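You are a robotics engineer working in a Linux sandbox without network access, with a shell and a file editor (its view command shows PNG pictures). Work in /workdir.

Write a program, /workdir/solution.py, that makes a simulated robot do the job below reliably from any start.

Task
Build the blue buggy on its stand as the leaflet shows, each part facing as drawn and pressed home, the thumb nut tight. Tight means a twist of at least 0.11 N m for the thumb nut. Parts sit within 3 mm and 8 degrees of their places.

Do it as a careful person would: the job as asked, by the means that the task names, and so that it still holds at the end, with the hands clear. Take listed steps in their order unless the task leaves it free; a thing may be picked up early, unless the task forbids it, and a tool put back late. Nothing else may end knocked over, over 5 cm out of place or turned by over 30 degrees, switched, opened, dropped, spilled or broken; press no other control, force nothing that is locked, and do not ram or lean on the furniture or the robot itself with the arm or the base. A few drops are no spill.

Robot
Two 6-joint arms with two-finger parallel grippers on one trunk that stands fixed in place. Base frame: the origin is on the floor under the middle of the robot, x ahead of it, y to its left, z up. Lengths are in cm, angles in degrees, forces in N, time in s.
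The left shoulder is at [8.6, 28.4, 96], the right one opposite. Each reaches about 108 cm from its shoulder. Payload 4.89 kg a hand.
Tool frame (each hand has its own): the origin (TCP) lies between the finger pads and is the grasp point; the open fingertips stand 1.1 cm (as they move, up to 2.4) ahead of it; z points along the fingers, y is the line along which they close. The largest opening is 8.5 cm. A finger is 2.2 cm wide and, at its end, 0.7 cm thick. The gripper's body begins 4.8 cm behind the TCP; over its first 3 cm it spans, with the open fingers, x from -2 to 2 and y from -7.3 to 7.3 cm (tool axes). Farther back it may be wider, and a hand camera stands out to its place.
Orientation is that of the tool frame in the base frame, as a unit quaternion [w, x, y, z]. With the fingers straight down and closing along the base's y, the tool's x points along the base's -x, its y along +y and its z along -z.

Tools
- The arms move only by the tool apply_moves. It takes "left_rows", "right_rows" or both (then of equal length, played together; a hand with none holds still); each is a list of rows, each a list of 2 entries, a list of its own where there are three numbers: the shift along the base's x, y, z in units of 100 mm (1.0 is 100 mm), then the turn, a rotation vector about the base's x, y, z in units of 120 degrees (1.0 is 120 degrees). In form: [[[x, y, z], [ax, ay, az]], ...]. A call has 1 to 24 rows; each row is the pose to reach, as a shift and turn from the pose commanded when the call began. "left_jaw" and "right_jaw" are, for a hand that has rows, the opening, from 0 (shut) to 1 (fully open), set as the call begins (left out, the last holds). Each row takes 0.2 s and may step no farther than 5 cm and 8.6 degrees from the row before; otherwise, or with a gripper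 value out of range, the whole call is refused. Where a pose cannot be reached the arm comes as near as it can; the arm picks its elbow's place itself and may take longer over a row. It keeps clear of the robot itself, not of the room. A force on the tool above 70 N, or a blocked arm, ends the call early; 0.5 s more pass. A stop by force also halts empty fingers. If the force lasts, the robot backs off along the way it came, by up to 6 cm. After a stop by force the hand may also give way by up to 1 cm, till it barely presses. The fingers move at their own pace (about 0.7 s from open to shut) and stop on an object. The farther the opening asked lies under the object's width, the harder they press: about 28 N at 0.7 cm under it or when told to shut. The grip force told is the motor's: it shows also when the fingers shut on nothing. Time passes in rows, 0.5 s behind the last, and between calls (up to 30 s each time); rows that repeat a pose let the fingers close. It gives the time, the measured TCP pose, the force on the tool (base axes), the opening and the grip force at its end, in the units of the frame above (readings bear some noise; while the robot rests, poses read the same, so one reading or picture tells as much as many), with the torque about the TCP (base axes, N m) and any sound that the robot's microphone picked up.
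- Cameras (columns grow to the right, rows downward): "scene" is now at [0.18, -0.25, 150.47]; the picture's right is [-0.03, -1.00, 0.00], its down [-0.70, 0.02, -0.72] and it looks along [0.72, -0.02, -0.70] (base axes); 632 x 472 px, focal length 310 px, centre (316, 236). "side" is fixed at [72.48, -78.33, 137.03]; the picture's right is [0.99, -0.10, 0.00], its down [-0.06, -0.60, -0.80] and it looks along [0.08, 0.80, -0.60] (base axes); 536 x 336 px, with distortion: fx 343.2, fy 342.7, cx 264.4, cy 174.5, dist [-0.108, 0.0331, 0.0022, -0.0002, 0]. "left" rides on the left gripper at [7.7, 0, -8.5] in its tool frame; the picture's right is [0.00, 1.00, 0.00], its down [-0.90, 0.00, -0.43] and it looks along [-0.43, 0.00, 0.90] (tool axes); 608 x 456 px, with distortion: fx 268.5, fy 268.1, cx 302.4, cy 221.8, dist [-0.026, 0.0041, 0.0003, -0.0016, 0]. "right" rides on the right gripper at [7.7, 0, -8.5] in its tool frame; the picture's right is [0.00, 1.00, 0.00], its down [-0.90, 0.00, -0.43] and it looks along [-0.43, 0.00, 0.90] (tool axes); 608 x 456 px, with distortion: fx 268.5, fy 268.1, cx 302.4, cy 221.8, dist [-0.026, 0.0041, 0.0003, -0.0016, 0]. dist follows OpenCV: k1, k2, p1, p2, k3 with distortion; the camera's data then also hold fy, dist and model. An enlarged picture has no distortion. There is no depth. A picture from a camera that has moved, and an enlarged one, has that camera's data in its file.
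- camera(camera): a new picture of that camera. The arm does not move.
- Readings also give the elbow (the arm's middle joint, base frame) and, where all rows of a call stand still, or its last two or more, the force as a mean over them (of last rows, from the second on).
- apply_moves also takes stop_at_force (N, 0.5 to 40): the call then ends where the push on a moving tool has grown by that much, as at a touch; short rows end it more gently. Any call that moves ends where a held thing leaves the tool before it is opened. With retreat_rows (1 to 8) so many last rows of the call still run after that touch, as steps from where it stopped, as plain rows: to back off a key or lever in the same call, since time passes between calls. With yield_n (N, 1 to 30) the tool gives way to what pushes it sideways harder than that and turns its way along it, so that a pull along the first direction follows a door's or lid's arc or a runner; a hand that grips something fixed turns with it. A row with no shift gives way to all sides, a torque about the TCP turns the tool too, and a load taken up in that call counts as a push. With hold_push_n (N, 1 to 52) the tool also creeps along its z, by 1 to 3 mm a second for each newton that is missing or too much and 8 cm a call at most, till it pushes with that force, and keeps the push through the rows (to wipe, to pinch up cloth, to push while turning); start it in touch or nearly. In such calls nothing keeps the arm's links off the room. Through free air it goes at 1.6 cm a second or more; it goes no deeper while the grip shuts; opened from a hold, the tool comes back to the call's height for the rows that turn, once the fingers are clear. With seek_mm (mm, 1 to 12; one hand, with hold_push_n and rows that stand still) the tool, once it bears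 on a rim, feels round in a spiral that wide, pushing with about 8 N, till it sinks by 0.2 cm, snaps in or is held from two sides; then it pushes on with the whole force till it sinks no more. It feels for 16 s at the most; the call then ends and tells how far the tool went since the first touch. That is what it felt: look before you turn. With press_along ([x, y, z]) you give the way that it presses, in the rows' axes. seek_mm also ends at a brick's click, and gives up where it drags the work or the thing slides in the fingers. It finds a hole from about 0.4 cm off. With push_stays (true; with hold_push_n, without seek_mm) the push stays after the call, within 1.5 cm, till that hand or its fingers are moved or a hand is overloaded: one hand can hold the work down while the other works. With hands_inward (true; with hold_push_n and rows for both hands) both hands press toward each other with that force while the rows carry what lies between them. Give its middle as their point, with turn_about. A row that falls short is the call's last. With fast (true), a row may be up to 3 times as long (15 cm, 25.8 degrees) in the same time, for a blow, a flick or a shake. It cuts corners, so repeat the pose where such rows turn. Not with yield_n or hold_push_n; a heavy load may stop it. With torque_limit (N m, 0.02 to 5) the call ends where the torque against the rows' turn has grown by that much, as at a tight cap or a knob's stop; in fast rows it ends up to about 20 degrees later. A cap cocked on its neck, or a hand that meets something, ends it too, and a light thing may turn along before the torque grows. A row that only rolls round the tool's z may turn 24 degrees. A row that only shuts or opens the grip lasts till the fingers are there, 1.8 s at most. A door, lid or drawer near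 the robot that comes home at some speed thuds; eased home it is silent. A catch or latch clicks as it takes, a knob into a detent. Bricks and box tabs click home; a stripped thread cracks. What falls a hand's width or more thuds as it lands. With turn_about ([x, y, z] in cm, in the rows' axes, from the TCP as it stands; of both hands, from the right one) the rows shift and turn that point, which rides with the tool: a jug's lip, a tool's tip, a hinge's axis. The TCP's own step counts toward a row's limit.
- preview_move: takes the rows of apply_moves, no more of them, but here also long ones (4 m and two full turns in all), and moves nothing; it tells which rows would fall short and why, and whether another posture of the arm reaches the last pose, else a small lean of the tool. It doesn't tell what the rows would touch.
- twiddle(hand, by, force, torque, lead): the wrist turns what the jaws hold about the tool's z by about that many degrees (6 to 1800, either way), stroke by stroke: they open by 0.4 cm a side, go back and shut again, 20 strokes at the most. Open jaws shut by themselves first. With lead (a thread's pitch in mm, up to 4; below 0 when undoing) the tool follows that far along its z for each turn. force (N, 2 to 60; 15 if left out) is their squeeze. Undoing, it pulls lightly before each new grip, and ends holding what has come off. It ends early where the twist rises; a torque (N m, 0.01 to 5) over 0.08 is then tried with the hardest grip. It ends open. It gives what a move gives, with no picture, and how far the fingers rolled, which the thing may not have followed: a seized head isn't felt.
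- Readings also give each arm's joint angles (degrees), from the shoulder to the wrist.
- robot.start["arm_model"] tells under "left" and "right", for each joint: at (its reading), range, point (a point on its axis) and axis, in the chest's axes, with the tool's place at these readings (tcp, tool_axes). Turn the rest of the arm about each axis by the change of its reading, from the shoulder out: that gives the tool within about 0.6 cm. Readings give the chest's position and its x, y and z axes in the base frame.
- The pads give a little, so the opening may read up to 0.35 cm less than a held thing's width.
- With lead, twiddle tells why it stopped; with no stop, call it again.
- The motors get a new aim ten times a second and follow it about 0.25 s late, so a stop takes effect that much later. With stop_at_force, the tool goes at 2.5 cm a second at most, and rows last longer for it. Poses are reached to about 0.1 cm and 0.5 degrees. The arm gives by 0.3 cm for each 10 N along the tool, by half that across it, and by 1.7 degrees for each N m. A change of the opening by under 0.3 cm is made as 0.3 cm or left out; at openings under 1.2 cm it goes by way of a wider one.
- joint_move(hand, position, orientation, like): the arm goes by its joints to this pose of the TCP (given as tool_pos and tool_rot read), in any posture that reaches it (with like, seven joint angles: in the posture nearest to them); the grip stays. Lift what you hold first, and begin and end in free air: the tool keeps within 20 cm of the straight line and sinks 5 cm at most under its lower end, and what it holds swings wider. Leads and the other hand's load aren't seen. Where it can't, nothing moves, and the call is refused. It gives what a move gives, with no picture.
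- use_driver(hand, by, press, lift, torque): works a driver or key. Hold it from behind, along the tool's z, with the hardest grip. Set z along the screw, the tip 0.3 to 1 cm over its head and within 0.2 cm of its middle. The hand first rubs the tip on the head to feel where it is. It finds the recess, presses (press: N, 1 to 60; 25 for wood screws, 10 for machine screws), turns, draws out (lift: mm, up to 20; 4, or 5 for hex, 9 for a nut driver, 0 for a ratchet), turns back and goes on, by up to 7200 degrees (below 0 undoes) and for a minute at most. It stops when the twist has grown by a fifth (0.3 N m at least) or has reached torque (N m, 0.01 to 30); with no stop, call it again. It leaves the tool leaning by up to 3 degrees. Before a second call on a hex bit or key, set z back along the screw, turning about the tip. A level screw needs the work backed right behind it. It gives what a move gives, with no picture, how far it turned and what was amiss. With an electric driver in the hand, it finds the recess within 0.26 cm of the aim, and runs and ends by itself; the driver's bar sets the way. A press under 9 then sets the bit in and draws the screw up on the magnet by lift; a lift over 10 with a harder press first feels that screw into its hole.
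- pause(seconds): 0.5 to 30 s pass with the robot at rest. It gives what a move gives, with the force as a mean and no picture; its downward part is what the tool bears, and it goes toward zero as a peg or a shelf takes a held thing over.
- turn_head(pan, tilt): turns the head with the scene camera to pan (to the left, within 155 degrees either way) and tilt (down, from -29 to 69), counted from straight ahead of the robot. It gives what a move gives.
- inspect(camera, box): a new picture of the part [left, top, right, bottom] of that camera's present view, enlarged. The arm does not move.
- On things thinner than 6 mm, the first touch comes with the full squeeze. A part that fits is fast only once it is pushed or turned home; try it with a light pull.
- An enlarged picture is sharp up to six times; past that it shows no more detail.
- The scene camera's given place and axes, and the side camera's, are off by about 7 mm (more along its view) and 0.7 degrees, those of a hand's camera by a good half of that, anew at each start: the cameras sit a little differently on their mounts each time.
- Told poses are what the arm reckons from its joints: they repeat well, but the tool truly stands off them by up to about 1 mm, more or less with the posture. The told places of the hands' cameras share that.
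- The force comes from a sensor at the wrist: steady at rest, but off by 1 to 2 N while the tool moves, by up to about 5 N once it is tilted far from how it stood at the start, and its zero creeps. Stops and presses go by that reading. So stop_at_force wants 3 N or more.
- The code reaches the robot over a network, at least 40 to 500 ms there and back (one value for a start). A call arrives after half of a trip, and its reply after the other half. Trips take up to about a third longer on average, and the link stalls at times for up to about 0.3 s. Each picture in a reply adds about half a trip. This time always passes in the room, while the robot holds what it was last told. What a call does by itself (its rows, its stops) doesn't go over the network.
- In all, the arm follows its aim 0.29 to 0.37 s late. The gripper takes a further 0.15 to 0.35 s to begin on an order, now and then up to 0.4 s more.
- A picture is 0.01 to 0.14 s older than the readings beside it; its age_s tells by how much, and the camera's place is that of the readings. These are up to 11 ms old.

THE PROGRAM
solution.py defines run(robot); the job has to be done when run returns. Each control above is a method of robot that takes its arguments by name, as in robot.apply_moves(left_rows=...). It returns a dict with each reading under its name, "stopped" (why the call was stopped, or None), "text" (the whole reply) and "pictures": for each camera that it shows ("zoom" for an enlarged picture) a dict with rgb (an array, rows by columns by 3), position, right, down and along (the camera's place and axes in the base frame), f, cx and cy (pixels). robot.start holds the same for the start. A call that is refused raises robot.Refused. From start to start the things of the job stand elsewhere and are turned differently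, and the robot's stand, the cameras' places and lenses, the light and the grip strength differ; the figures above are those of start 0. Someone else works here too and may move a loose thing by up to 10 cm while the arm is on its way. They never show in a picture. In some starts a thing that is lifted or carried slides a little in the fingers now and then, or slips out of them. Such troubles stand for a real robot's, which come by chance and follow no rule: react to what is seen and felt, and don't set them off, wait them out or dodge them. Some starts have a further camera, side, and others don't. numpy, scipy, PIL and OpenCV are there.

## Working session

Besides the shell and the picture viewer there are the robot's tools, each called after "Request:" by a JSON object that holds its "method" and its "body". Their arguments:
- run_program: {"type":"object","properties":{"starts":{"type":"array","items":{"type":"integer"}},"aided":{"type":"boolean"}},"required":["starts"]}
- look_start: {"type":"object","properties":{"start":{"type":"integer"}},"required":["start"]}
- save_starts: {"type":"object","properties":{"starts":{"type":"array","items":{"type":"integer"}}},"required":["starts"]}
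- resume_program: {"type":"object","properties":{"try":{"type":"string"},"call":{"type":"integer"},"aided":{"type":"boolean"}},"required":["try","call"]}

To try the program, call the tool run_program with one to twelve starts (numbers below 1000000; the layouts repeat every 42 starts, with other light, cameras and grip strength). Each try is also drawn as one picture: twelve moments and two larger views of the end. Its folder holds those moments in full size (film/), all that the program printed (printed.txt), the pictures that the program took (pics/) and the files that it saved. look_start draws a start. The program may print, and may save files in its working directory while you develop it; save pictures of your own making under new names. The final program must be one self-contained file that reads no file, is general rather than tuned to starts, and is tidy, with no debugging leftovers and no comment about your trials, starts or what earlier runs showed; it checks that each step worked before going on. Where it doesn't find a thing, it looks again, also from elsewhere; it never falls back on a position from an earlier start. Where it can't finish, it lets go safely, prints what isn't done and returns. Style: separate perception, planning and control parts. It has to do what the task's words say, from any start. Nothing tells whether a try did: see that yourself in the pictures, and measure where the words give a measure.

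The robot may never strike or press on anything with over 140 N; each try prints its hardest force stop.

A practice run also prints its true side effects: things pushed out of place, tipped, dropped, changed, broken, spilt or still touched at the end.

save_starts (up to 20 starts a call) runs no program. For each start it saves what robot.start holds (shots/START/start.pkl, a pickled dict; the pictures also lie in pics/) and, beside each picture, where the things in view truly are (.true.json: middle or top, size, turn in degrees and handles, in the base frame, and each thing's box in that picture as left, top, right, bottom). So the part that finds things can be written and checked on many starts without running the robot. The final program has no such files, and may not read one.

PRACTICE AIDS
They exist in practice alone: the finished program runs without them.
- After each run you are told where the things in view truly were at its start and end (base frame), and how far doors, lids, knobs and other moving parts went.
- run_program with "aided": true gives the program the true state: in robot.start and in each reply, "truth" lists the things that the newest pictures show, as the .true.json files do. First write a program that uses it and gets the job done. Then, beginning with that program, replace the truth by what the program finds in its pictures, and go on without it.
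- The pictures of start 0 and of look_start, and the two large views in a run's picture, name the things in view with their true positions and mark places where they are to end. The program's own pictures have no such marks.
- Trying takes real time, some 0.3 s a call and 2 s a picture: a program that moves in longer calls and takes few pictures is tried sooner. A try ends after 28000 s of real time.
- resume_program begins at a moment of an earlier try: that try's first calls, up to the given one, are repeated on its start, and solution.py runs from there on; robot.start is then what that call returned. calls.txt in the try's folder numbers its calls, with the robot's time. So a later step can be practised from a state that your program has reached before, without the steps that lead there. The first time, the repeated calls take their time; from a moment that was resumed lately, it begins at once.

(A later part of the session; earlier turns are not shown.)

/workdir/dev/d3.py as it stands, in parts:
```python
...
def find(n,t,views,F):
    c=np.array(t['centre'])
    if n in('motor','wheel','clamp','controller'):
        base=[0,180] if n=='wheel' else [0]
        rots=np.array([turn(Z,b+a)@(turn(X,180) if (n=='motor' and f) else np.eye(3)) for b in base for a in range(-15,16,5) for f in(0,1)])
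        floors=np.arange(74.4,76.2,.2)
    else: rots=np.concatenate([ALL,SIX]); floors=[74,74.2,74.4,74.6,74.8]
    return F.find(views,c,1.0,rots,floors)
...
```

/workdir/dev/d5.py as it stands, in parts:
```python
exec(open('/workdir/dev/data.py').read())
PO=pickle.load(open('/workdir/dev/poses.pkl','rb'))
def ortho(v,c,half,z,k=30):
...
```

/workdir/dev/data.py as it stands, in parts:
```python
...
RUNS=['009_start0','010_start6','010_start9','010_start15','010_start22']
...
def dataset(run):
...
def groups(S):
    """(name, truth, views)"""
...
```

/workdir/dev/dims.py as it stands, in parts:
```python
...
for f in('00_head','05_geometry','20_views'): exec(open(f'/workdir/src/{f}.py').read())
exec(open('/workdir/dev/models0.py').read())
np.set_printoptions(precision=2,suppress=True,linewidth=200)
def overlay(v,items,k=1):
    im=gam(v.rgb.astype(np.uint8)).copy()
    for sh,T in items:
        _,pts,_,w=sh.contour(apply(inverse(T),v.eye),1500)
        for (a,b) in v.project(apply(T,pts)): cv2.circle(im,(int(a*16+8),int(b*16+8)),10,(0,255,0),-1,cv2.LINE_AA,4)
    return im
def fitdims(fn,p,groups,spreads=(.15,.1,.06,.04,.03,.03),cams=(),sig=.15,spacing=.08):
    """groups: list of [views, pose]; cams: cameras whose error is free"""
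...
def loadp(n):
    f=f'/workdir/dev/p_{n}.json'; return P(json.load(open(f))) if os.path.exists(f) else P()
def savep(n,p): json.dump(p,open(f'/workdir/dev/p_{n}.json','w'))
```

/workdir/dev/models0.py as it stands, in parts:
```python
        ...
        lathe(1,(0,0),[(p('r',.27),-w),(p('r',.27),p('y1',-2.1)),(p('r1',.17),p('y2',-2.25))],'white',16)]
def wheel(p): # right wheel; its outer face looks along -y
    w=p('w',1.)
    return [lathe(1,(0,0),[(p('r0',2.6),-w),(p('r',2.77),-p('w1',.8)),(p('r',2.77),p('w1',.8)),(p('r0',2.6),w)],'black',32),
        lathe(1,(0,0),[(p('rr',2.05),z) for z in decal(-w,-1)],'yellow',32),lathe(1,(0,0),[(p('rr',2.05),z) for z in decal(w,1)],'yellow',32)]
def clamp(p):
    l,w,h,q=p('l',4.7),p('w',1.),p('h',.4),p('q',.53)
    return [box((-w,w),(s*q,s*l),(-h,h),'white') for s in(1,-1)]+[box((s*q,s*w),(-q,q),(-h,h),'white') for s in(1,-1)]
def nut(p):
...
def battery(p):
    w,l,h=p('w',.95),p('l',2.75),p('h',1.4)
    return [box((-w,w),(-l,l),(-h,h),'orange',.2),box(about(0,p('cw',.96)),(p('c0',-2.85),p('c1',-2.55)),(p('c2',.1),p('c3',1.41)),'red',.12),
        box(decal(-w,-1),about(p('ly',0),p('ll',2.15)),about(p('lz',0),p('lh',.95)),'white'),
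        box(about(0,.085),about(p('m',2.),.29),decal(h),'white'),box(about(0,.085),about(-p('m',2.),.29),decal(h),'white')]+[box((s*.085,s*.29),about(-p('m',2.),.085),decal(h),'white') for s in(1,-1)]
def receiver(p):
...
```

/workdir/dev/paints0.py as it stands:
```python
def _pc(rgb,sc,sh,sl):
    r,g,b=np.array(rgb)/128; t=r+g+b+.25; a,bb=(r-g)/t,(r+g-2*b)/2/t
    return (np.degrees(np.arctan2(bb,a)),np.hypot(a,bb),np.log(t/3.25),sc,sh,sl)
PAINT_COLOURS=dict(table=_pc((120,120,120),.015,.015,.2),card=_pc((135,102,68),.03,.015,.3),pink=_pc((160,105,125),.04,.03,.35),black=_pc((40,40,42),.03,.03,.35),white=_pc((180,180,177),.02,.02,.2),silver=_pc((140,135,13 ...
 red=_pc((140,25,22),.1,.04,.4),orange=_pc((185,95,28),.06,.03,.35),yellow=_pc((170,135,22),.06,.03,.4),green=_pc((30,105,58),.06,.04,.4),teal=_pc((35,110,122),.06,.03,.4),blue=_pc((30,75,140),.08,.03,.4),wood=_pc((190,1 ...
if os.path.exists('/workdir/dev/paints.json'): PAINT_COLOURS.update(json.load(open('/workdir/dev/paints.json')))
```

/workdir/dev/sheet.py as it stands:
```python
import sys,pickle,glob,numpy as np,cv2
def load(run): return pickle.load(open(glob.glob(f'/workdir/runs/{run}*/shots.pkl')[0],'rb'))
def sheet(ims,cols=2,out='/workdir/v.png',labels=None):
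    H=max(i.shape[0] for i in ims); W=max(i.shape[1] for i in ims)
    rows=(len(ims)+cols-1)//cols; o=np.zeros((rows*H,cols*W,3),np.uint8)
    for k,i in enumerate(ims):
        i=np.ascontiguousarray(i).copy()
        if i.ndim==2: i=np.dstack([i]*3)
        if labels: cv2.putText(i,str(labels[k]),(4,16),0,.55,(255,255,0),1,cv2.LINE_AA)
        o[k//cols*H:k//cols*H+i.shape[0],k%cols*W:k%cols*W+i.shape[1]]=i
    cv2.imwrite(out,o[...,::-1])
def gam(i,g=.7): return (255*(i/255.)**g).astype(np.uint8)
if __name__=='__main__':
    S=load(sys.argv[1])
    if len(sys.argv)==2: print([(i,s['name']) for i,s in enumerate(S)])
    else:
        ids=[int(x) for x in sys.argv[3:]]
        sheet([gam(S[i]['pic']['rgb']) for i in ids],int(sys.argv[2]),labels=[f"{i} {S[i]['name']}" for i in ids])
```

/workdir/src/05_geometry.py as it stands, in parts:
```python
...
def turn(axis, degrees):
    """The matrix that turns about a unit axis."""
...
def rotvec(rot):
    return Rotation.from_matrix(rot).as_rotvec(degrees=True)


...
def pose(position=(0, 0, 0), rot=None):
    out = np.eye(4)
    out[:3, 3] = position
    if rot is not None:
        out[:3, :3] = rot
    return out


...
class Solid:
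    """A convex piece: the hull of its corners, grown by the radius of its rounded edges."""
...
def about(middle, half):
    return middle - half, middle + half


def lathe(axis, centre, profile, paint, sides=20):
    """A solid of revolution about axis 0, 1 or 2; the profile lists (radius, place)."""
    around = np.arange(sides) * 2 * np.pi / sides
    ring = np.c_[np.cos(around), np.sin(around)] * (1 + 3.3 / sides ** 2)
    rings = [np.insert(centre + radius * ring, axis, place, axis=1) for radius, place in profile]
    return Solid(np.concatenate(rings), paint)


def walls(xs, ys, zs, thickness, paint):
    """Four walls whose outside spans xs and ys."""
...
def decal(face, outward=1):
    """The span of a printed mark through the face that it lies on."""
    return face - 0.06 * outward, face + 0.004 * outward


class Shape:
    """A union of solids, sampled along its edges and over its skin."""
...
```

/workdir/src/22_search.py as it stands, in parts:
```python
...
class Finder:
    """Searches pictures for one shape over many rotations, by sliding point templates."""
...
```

View /workdir/v.png

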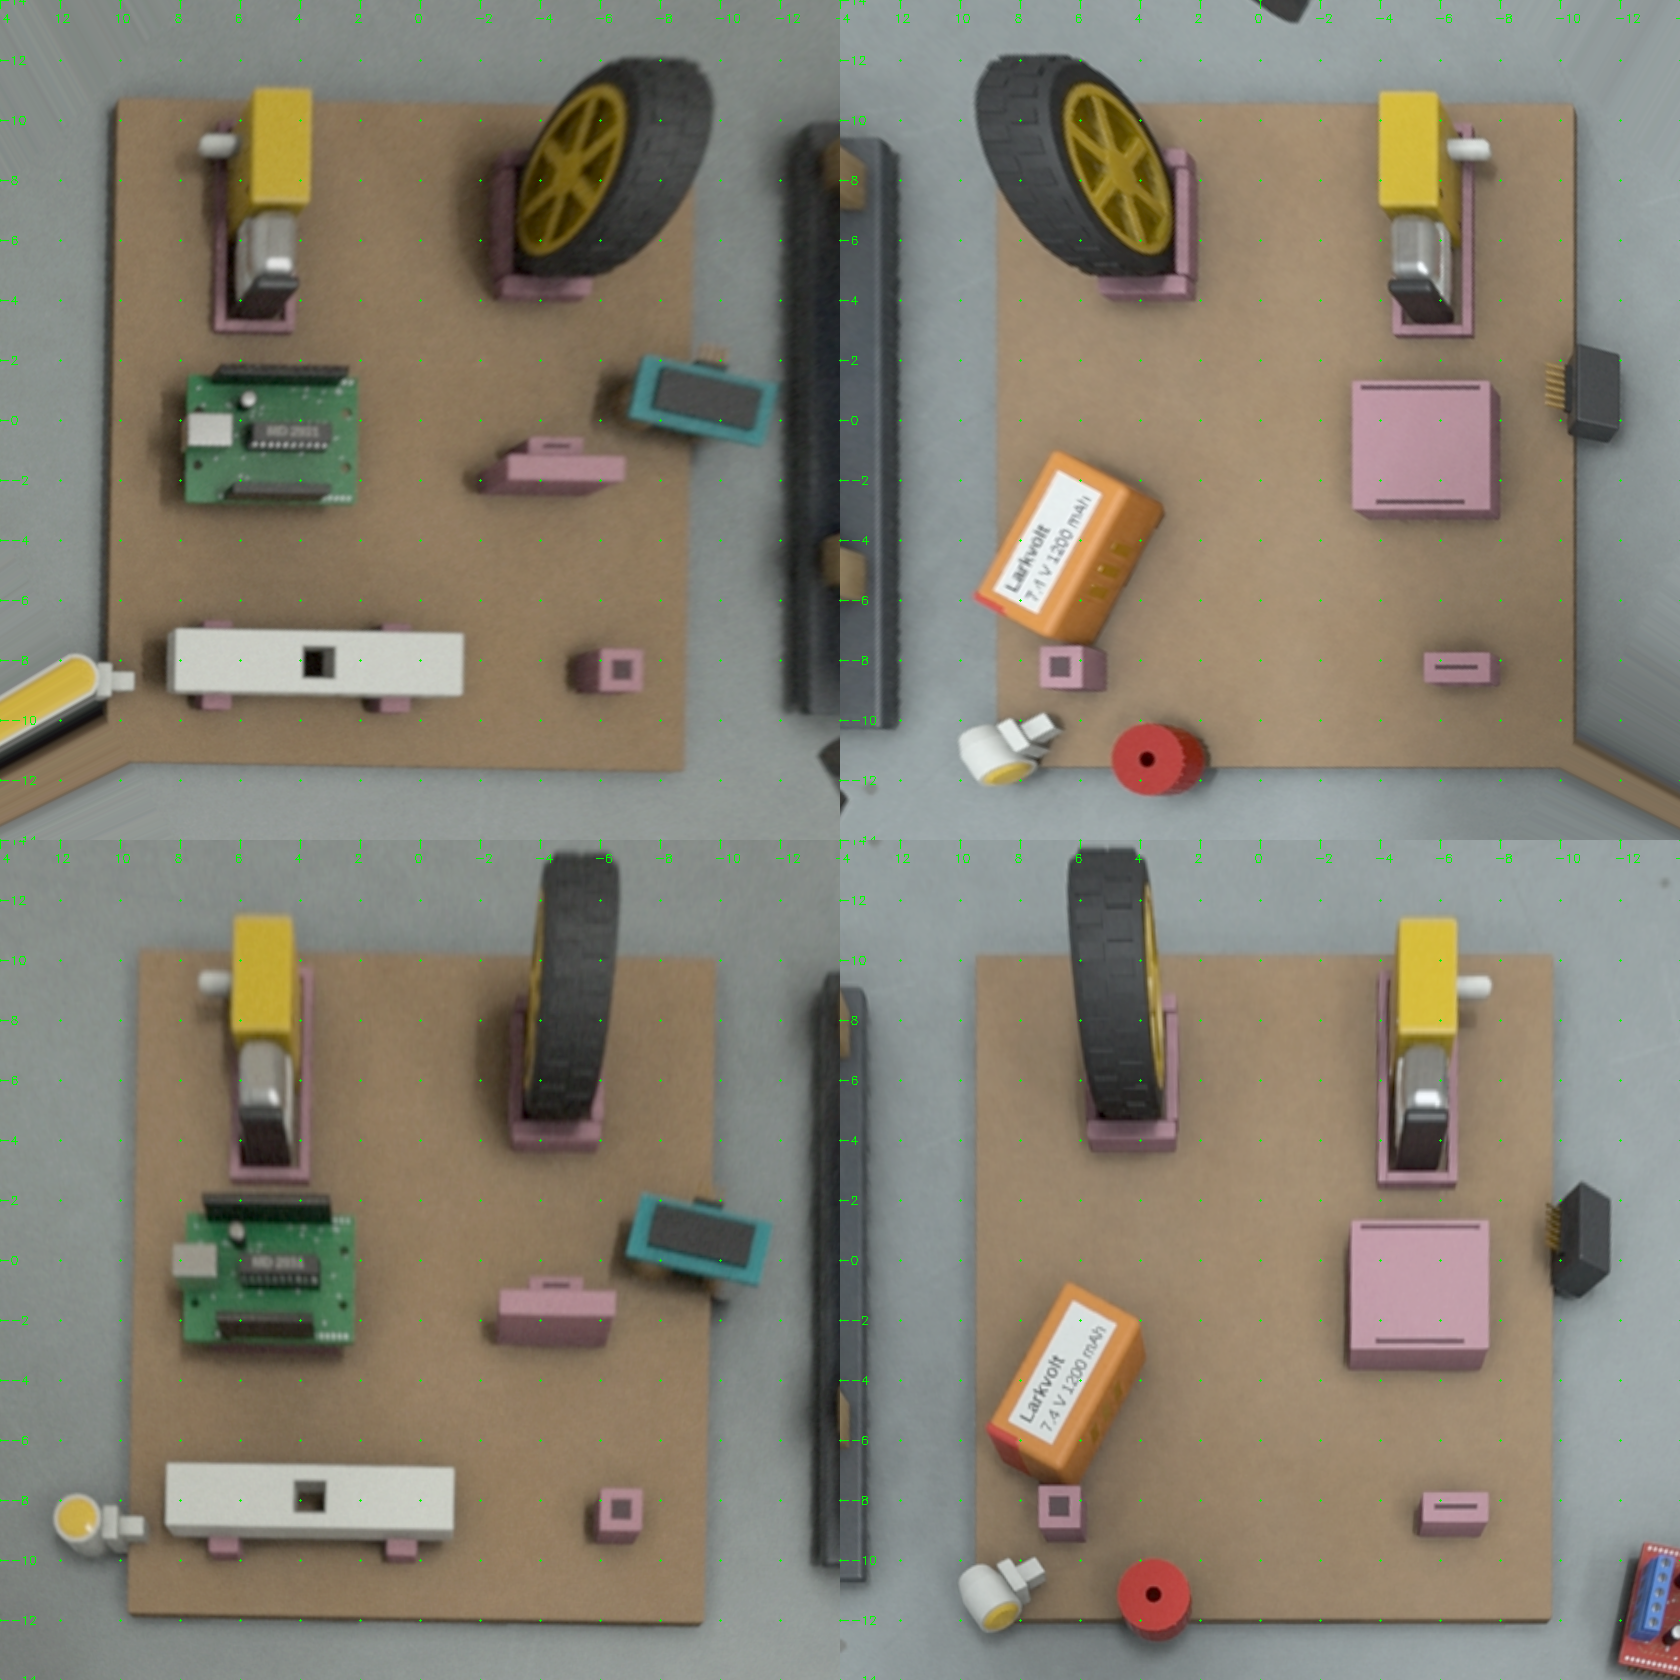

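```bash
cd /workdir && python3 dev/sheet.py 009_start0 2 4 5 31 7
```

```text
(no output)
```

View /workdir/v.png

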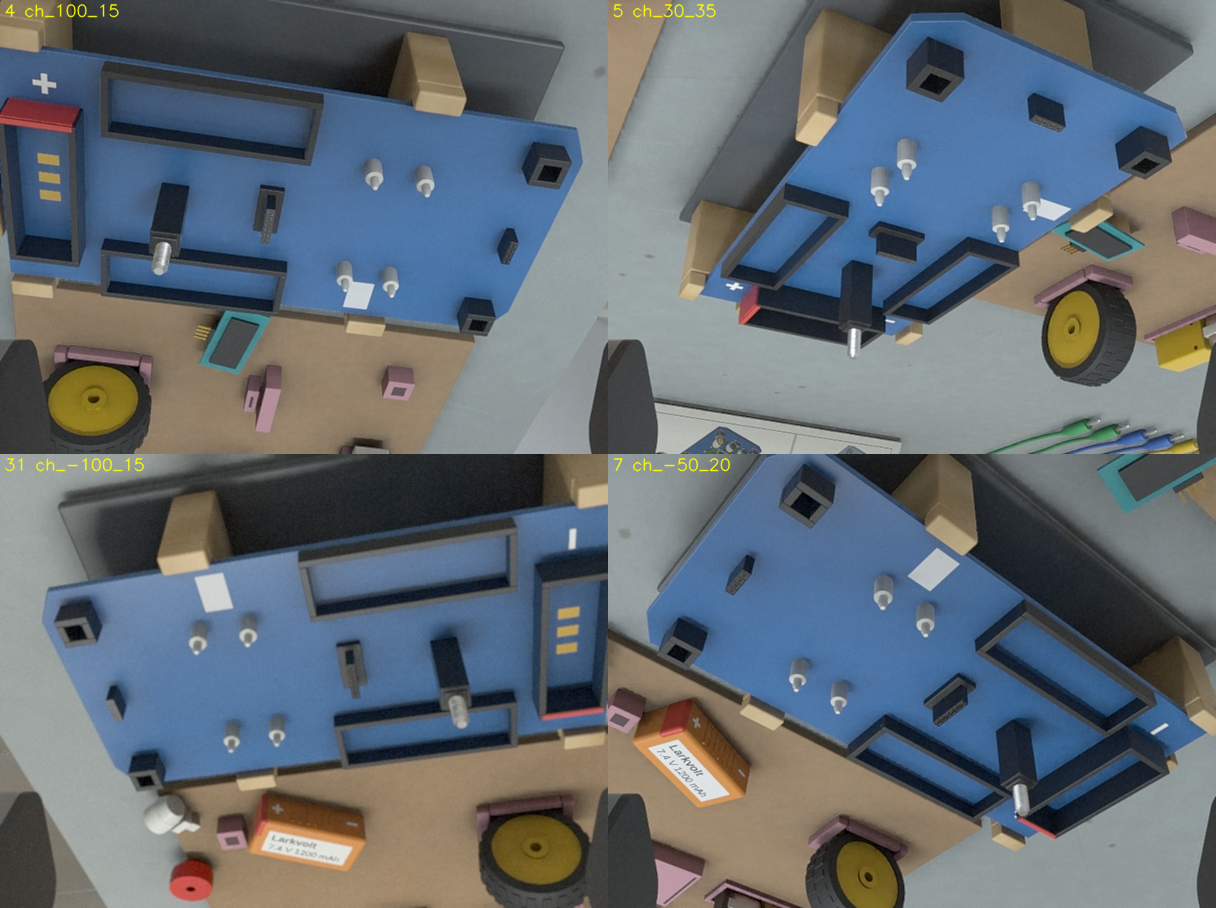

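```bash
cd /workdir && python3 - <<'EOF'
s=open('dev/models0.py').read()
a=s.index('def wheel'); b=s.index('def clamp')
s=s[:a]+'''def wheel(p): # right wheel; its outer face looks along -y
    w=p('w',1.08); r0,r,w1,rr,d=p('r0',2.57),p('r',2.79),p('w1',.78),p('ri',2.1),p('d',.8)
    o=[lathe(1,(0,0),[(r0,-w),(r,-w1),(r,w1)],'black',32),lathe(1,(0,0),[(p('rr',2.1),z) for z in decal(-w,-1)],'yellow',32),lathe(1,(0,0),[(rr,w1),(rr,d+.03)],'yellow',32),
       lathe(1,(0,0),[(p('hr',.55),d),(p('hr',.55),p('hy',1.05))],'yellow',16),lathe(1,(0,0),[(.27,z) for z in decal(p('hy',1.05))],'yellow',12)]
    ring=lathe(1,(0,0),[(rr,w1),(r,w1),(r0,w),(rr,w)],'black',32).corners.reshape(4,32,3)
    return o+[Solid(ring[:,[k,(k+1)%32]].reshape(-1,3),'black') for k in range(32)]
'''+s[b:]
s=s.replace("""        box(decal(-w,-1),about(p('ly',0),p('ll',2.15)),about(p('lz',0),p('lh',.95)),'white'),
""","""        *[box(decal(s*w,s),about(p('ly',0),p('ll',2.1)),about(p('lz',0),p('lh',.85)),'white') for s in(1,-1)],
        *[box(about(0,p('gx',.3)),about(k*p('gy',.8),p('gw',.2)),decal(-h,-1),'gold') for k in(-1,0,1)],
""")
s+='''
def _card(p,s):
    o=[box((-11.5,11.5),(-10,10),(0,.6),'card')]
    o+=walls((p('m0',3.),p('m1',10.)),(s*p('m2',3.9),s*p('m3',6.35)),(.6,p('mz',1.25)),.23,'pink')
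    o+=walls((p('w0',4.2),p('w1',9.)),(-s*p('w2',3.),-s*p('w3',6.)),(.6,p('wz',1.4)),p('wt',.4),'pink')
    return o+[box(about(p('lx',-8.2),p('lh',.7)),about(-s*p('ly',6.7),p('lh',.7)),(.6,p('lz',1.7)),'pink')]
def lcard(p):
    o=_card(p,1)
    o+=[box(about(p('cx',-.6),p('cw',1.6)),about(p('cy',5.),p('cl',2.3)),(.6,p('cz',1.7)),'pink')]
    o+=[box(about(p('kx',-8.),p('kw',1.4)),about(y,p('kl',.5)),(.6,p('kz',1.4)),'pink') for y in(p('k0',.7),p('k1',6.6))]
    o+=[box((p('s0',-1.7),p('s1',-.9)),about(p('sy',-4.5),p('sl',1.9)),(.6,p('sz',2.2)),'pink'),box((p('t0',-.85),p('t1',-.3)),about(p('sy',-4.5),p('tl',.85)),(.6,p('tz',1.7)),'pink')]
    return o
def rcard(p):
    o=_card(p,-1)
    return o+[box(about(p('cx',-.8),p('cw',2.15)),about(p('cy',-5.3),p('cl',2.3)),(.6,p('cz',1.7)),'pink'),box(about(p('rx',-8.2),p('rw',.5)),about(p('ry',-6.55),p('rl',1.12)),(.6,p('rz',1.7)),'pink')]
def stand(p):
    zb=p('zb',-4.1); o=[box((p('b0',-9.5),p('b1',10.9)),about(0,p('bw',6.2)),(-4.7,zb),'black',.08)]
    for x in(p('x0',-3.8),p('x1',8.3)):
        for s in(1,-1): o+=[box(about(x,p('h',.8)),(s*p('y0',4.),s*p('y1',5.7)),(zb,-.3),'wood',.06),box(about(x,p('h',.8)),(s*p('y2',5.05),s*p('y1',5.7)),(-.3,p('z',.35)),'wood',.06)]
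    return o+[box((p('f0',-9.2),p('f1',-7.6)),about(0,p('fw',1.5)),(zb,-.3),'wood',.06)]
'''
open('dev/models0.py','w').write(s)
import json,os
p=json.load(open('dev/p_shield.json')); p.update(px=1.905,a=0,b=0,z1=-1.0); json.dump(p,open('dev/p_shield.json','w'))
p=json.load(open('dev/p_motor.json')); p.update(h=1.1); json.dump(p,open('dev/p_motor.json','w'))
os.remove('dev/p_wheel.json'); os.remove('dev/p_battery.json')
EOF
cat > dev/d6.py <<'EOF'
exec(open('/workdir/dev/data.py').read())
PO=pickle.load(open('/workdir/dev/poses.pkl','rb'))
SH={n:Shape(globals()[n](loadp(n)),.15) for n in 'motor wheel clamp nut lamp battery receiver sensor controller shield chassis lcard rcard stand'.split()}
G={'lcard':[],'rcard':[],'stand':[]}
for run in RUNS:
    S,C,T=dataset(run); gr=groups(S)
    bl=[(SH[n],PO[run,i]) for i,(n,t,views) in enumerate(gr)]+[(SH['chassis'],T)]
    for s in S: s['v'].blockers=bl
    for n,h,sg in(('lcard','left',1),('rcard','right',-1)):
        vs=[s['v'] for s in S if s['hand']==h and s['name'][:4]=='card']
        if (run,n) not in PO:
            f=Finder(Shape(globals()[n](loadp(n)),.25),.4).find(vs,np.array([T[0,3]+.5,T[1,3]+20*sg,75]),2.5,np.array([turn(Z,a) for a in range(-14,15,2)]),[74],3)
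            print(run,n,f.pose[:3,3]-T[:3,3],rotvec(f.pose[:3,:3]),f.edges,f.paint); PO[run,n]=f.pose
        G[n].append([vs+[s['v'] for s in S if s['hand']==h and s['name'][:2] not in('ca','ch')],PO[run,n]])
    G['stand'].append([[s['v'] for s in S if s['hand']!='scene'],T])
ims=[]
for n in G:
    p=loadp(n); sh=fitdims(globals()[n],p,G[n],spreads=(.25,.15,.1,.06,.04,.03),spacing=.2,sig=.3); savep(n,p)
    for run,g in zip(RUNS,G[n]): PO[run,n]=g[1]; print('  ',g[1][:3,3],rotvec(g[1][:3,:3]))
    ims+=[overlay(v,[(sh,G[n][k][1])]) for k,v in zip((0,1,2),(G[n][0][0][0],G[n][1][0][1],G[n][2][0][0]))]
pickle.dump(PO,open('/workdir/dev/poses.pkl','wb')); sheet(ims,3)
EOF
time python3 dev/d6.py
```

```text
009_start0 lcard [ 0.19 20.05 -4.71] [-0.05  0.04 -0.97] 0.409260087170222 0.6820323191780167
009_start0 rcard [  0.73 -20.03  -4.76] [-0.06 -0.08 -0.09] 0.5754778505328996 0.6863130618614325
010_start6 lcard [ 0.14 19.93 -4.71] [ 0.06  0.14 -5.64] 0.4952708520404443 0.6991572405849251
010_start6 rcard [  3.08 -20.27  -4.75] [-0.18  0.14 -6.95] 0.2826609570684221 0.4751692741019134
010_start9 lcard [ 1.96 20.61 -4.72] [ 0.4  -0.15 -9.38] 0.4697688302343938 0.6811113521090877
010_start9 rcard [  0.7  -19.97  -4.72] [-0.06 -0.03  0.08] 0.6014558260106045 0.6848921461372232
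010_start15 lcard [ 0.48 19.71 -4.71] [ 0.11 -0.05 -2.61] 0.5014486381992583 0.7025607108683932
010_start15 rcard [  0.74 -20.04  -4.77] [-0.21 -0.08 -0.25] 0.5668682124495699 0.7014042677526348
010_start22 lcard [ 0.74 19.91 -4.76] [0.52 0.07 0.15] 0.43621279365847726 0.69215373782723
010_start22 rcard [  0.67 -19.99  -4.7 ] [-0.05  0.14  0.04] 0.5631616522948102 0.6455679620920232
lcard m0=3.325 m1=10.183 m2=3.944 m3=6.277 mz=1.010 w0=4.593 w1=8.784 w2=2.960 w3=6.024 wz=1.146 wt=0.348 lx=-8.221 lh=0.684 ly=6.801 lz=1.712 cx=-0.398? cw=1.447? cy=4.928 cl=2.257 cz=1.700? k0=0.513 k1=6.529 kx=-8.216 kw=1.480 kl=0.469 kz=1.363 s0=-1.324 s1=-1.321 sy=-4.510 sl=1.883 sz=2.187 t0=-0.923 t1=-0.506 tl=0.880 tz=1.707 | match 0.47 rms 0.023
   [78.48 19.97 74.01] [-0.02  0.13 -0.95]
   [78.43 24.89 73.97] [-0.04  0.13 -5.63]
   [80.23 30.64 73.97] [ 0.11 -0.07 -9.61]
   [78.8  14.67 73.99] [ 0.02 -0.08 -2.65]
   [84.01 14.86 73.89] [ 0.08 -0.03  0.11]
rcard m0=3.317 m1=10.210 m2=3.972 m3=6.196 mz=0.985 w0=4.583 w1=8.781 w2=2.992 w3=6.023 wz=1.154 wt=0.325 lx=-8.217 lh=0.686 ly=6.808 lz=1.691 cx=-0.823 cw=2.144 cy=-5.231 cl=2.274 cz=1.729 rx=-8.234 rw=0.489 ry=-6.412 rl=1.086 rz=1.685 | match 0.46 rms 0.021
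   [ 79.01 -20.13  73.96] [-0.08  0.04 -0.05]
   [ 81.38 -15.33  73.94] [-0.19  0.23 -6.87]
   [78.96 -9.95 74.  ] [-0.11  0.07  0.08]
   [ 79.02 -25.08  73.99] [-0.27  0.06 -0.21]
   [ 83.92 -25.08  73.99] [-0.1   0.24  0.06]
stand zb=-4.004 b0=-9.487? b1=10.885? bw=6.152 x0=-4.305? x1=8.517? h=0.792 y0=3.253 y1=5.782 y2=5.064 z=0.298 f0=-9.168? f1=-7.342? fw=1.492 | match 0.42 rms 0.030
   [78.29 -0.13 78.77] [ 0.48 -0.01 -0.04]
   [78.3   4.9  78.78] [ 0.09  0.07 -0.08]
   [78.28 10.01 78.83] [ 0.36 -0.21 -0.12]
   [78.29 -5.05 78.84] [ 0.1  -0.07 -0.13]
   [83.24 -5.11 78.8 ] [ 0.13 -0.09 -0.16]
real	0m22.165s
user	0m32.700s
sys	0m0.695s
```

View /workdir/v.png

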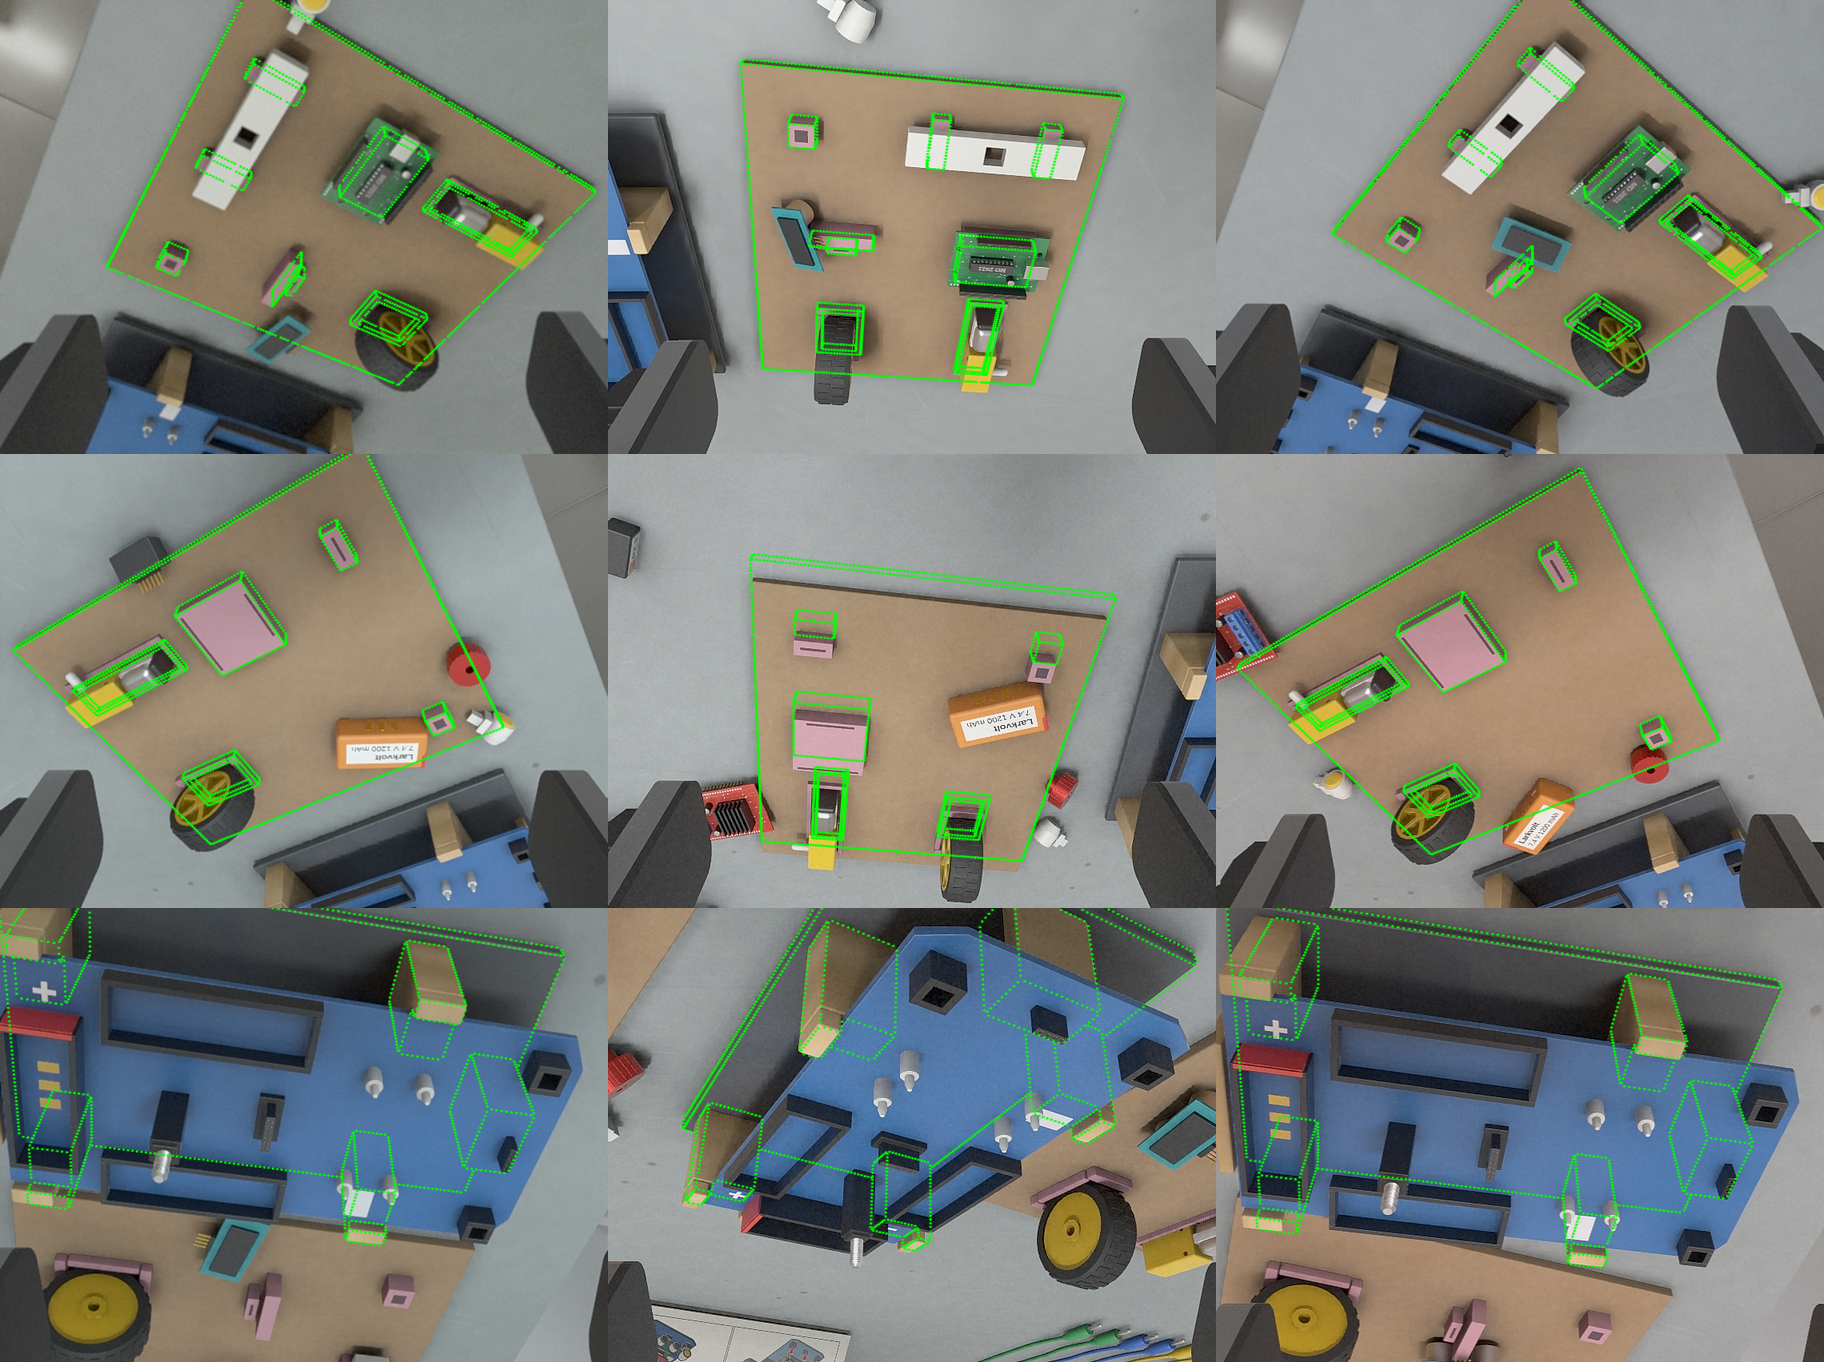

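```bash
cd /workdir && python3 dev/sheet.py 007 3 21 23 25 22 24 26; python3 - <<'EOF'
import sys; sys.path.insert(0,'dev')
from sheet import *
S=load('007')
for s in S[19:27]: print(s['name'],s['hand'],{k:(np.round(v,2).tolist() if k!='rgb' else v.shape) for k,v in s['pic'].items() if k in('position','f','rgb')},s.get('tool',[0])[0],s.get('gap'), [k for k in s])
EOF
```

```text
f0 right {'position': [62.29, -51.91, 93.4], 'f': 268.5, 'rgb': (456, 608, 3)} [ 70.06 -51.95  84.97] 0.0 ['name', 'hand', 'pic', 'tool', 'truth', 'gap']
fz0 right {'position': [62.29, -51.91, 93.4], 'f': 530.7, 'rgb': (454, 608, 3)} [ 70.06 -51.95  84.97] 0.0 ['name', 'hand', 'pic', 'tool', 'truth', 'gap']
grip1_0 left {'position': [65.94, 27.48, 106.0], 'f': 599.2, 'rgb': (454, 608, 3)} [ 65.98  16.18 107.41] 8.52 ['name', 'hand', 'pic', 'tool', 'truth', 'gap', 'other']
grip1_90 left {'position': [65.93, 27.51, 105.99], 'f': 599.2, 'rgb': (454, 608, 3)} [ 65.98  16.21 107.4 ] 8.52 ['name', 'hand', 'pic', 'tool', 'truth', 'gap', 'other']
grip0.3_0 left {'position': [65.93, 27.51, 105.99], 'f': 599.2, 'rgb': (454, 608, 3)} [ 65.98  16.21 107.4 ] 8.52 ['name', 'hand', 'pic', 'tool', 'truth', 'gap', 'other']
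grip0.3_90 left {'position': [65.93, 27.51, 105.99], 'f': 599.2, 'rgb': (454, 608, 3)} [ 65.98  16.21 107.4 ] 8.52 ['name', 'hand', 'pic', 'tool', 'truth', 'gap', 'other']
grip0_0 left {'position': [65.94, 27.51, 105.99], 'f': 599.2, 'rgb': (454, 608, 3)} [ 65.98  16.21 107.4 ] 8.52 ['name', 'hand', 'pic', 'tool', 'truth', 'gap', 'other']
grip0_90 left {'position': [65.94, 27.51, 105.99], 'f': 599.2, 'rgb': (454, 608, 3)} [ 65.98  16.21 107.4 ] 8.52 ['name', 'hand', 'pic', 'tool', 'truth', 'gap', 'other']
```

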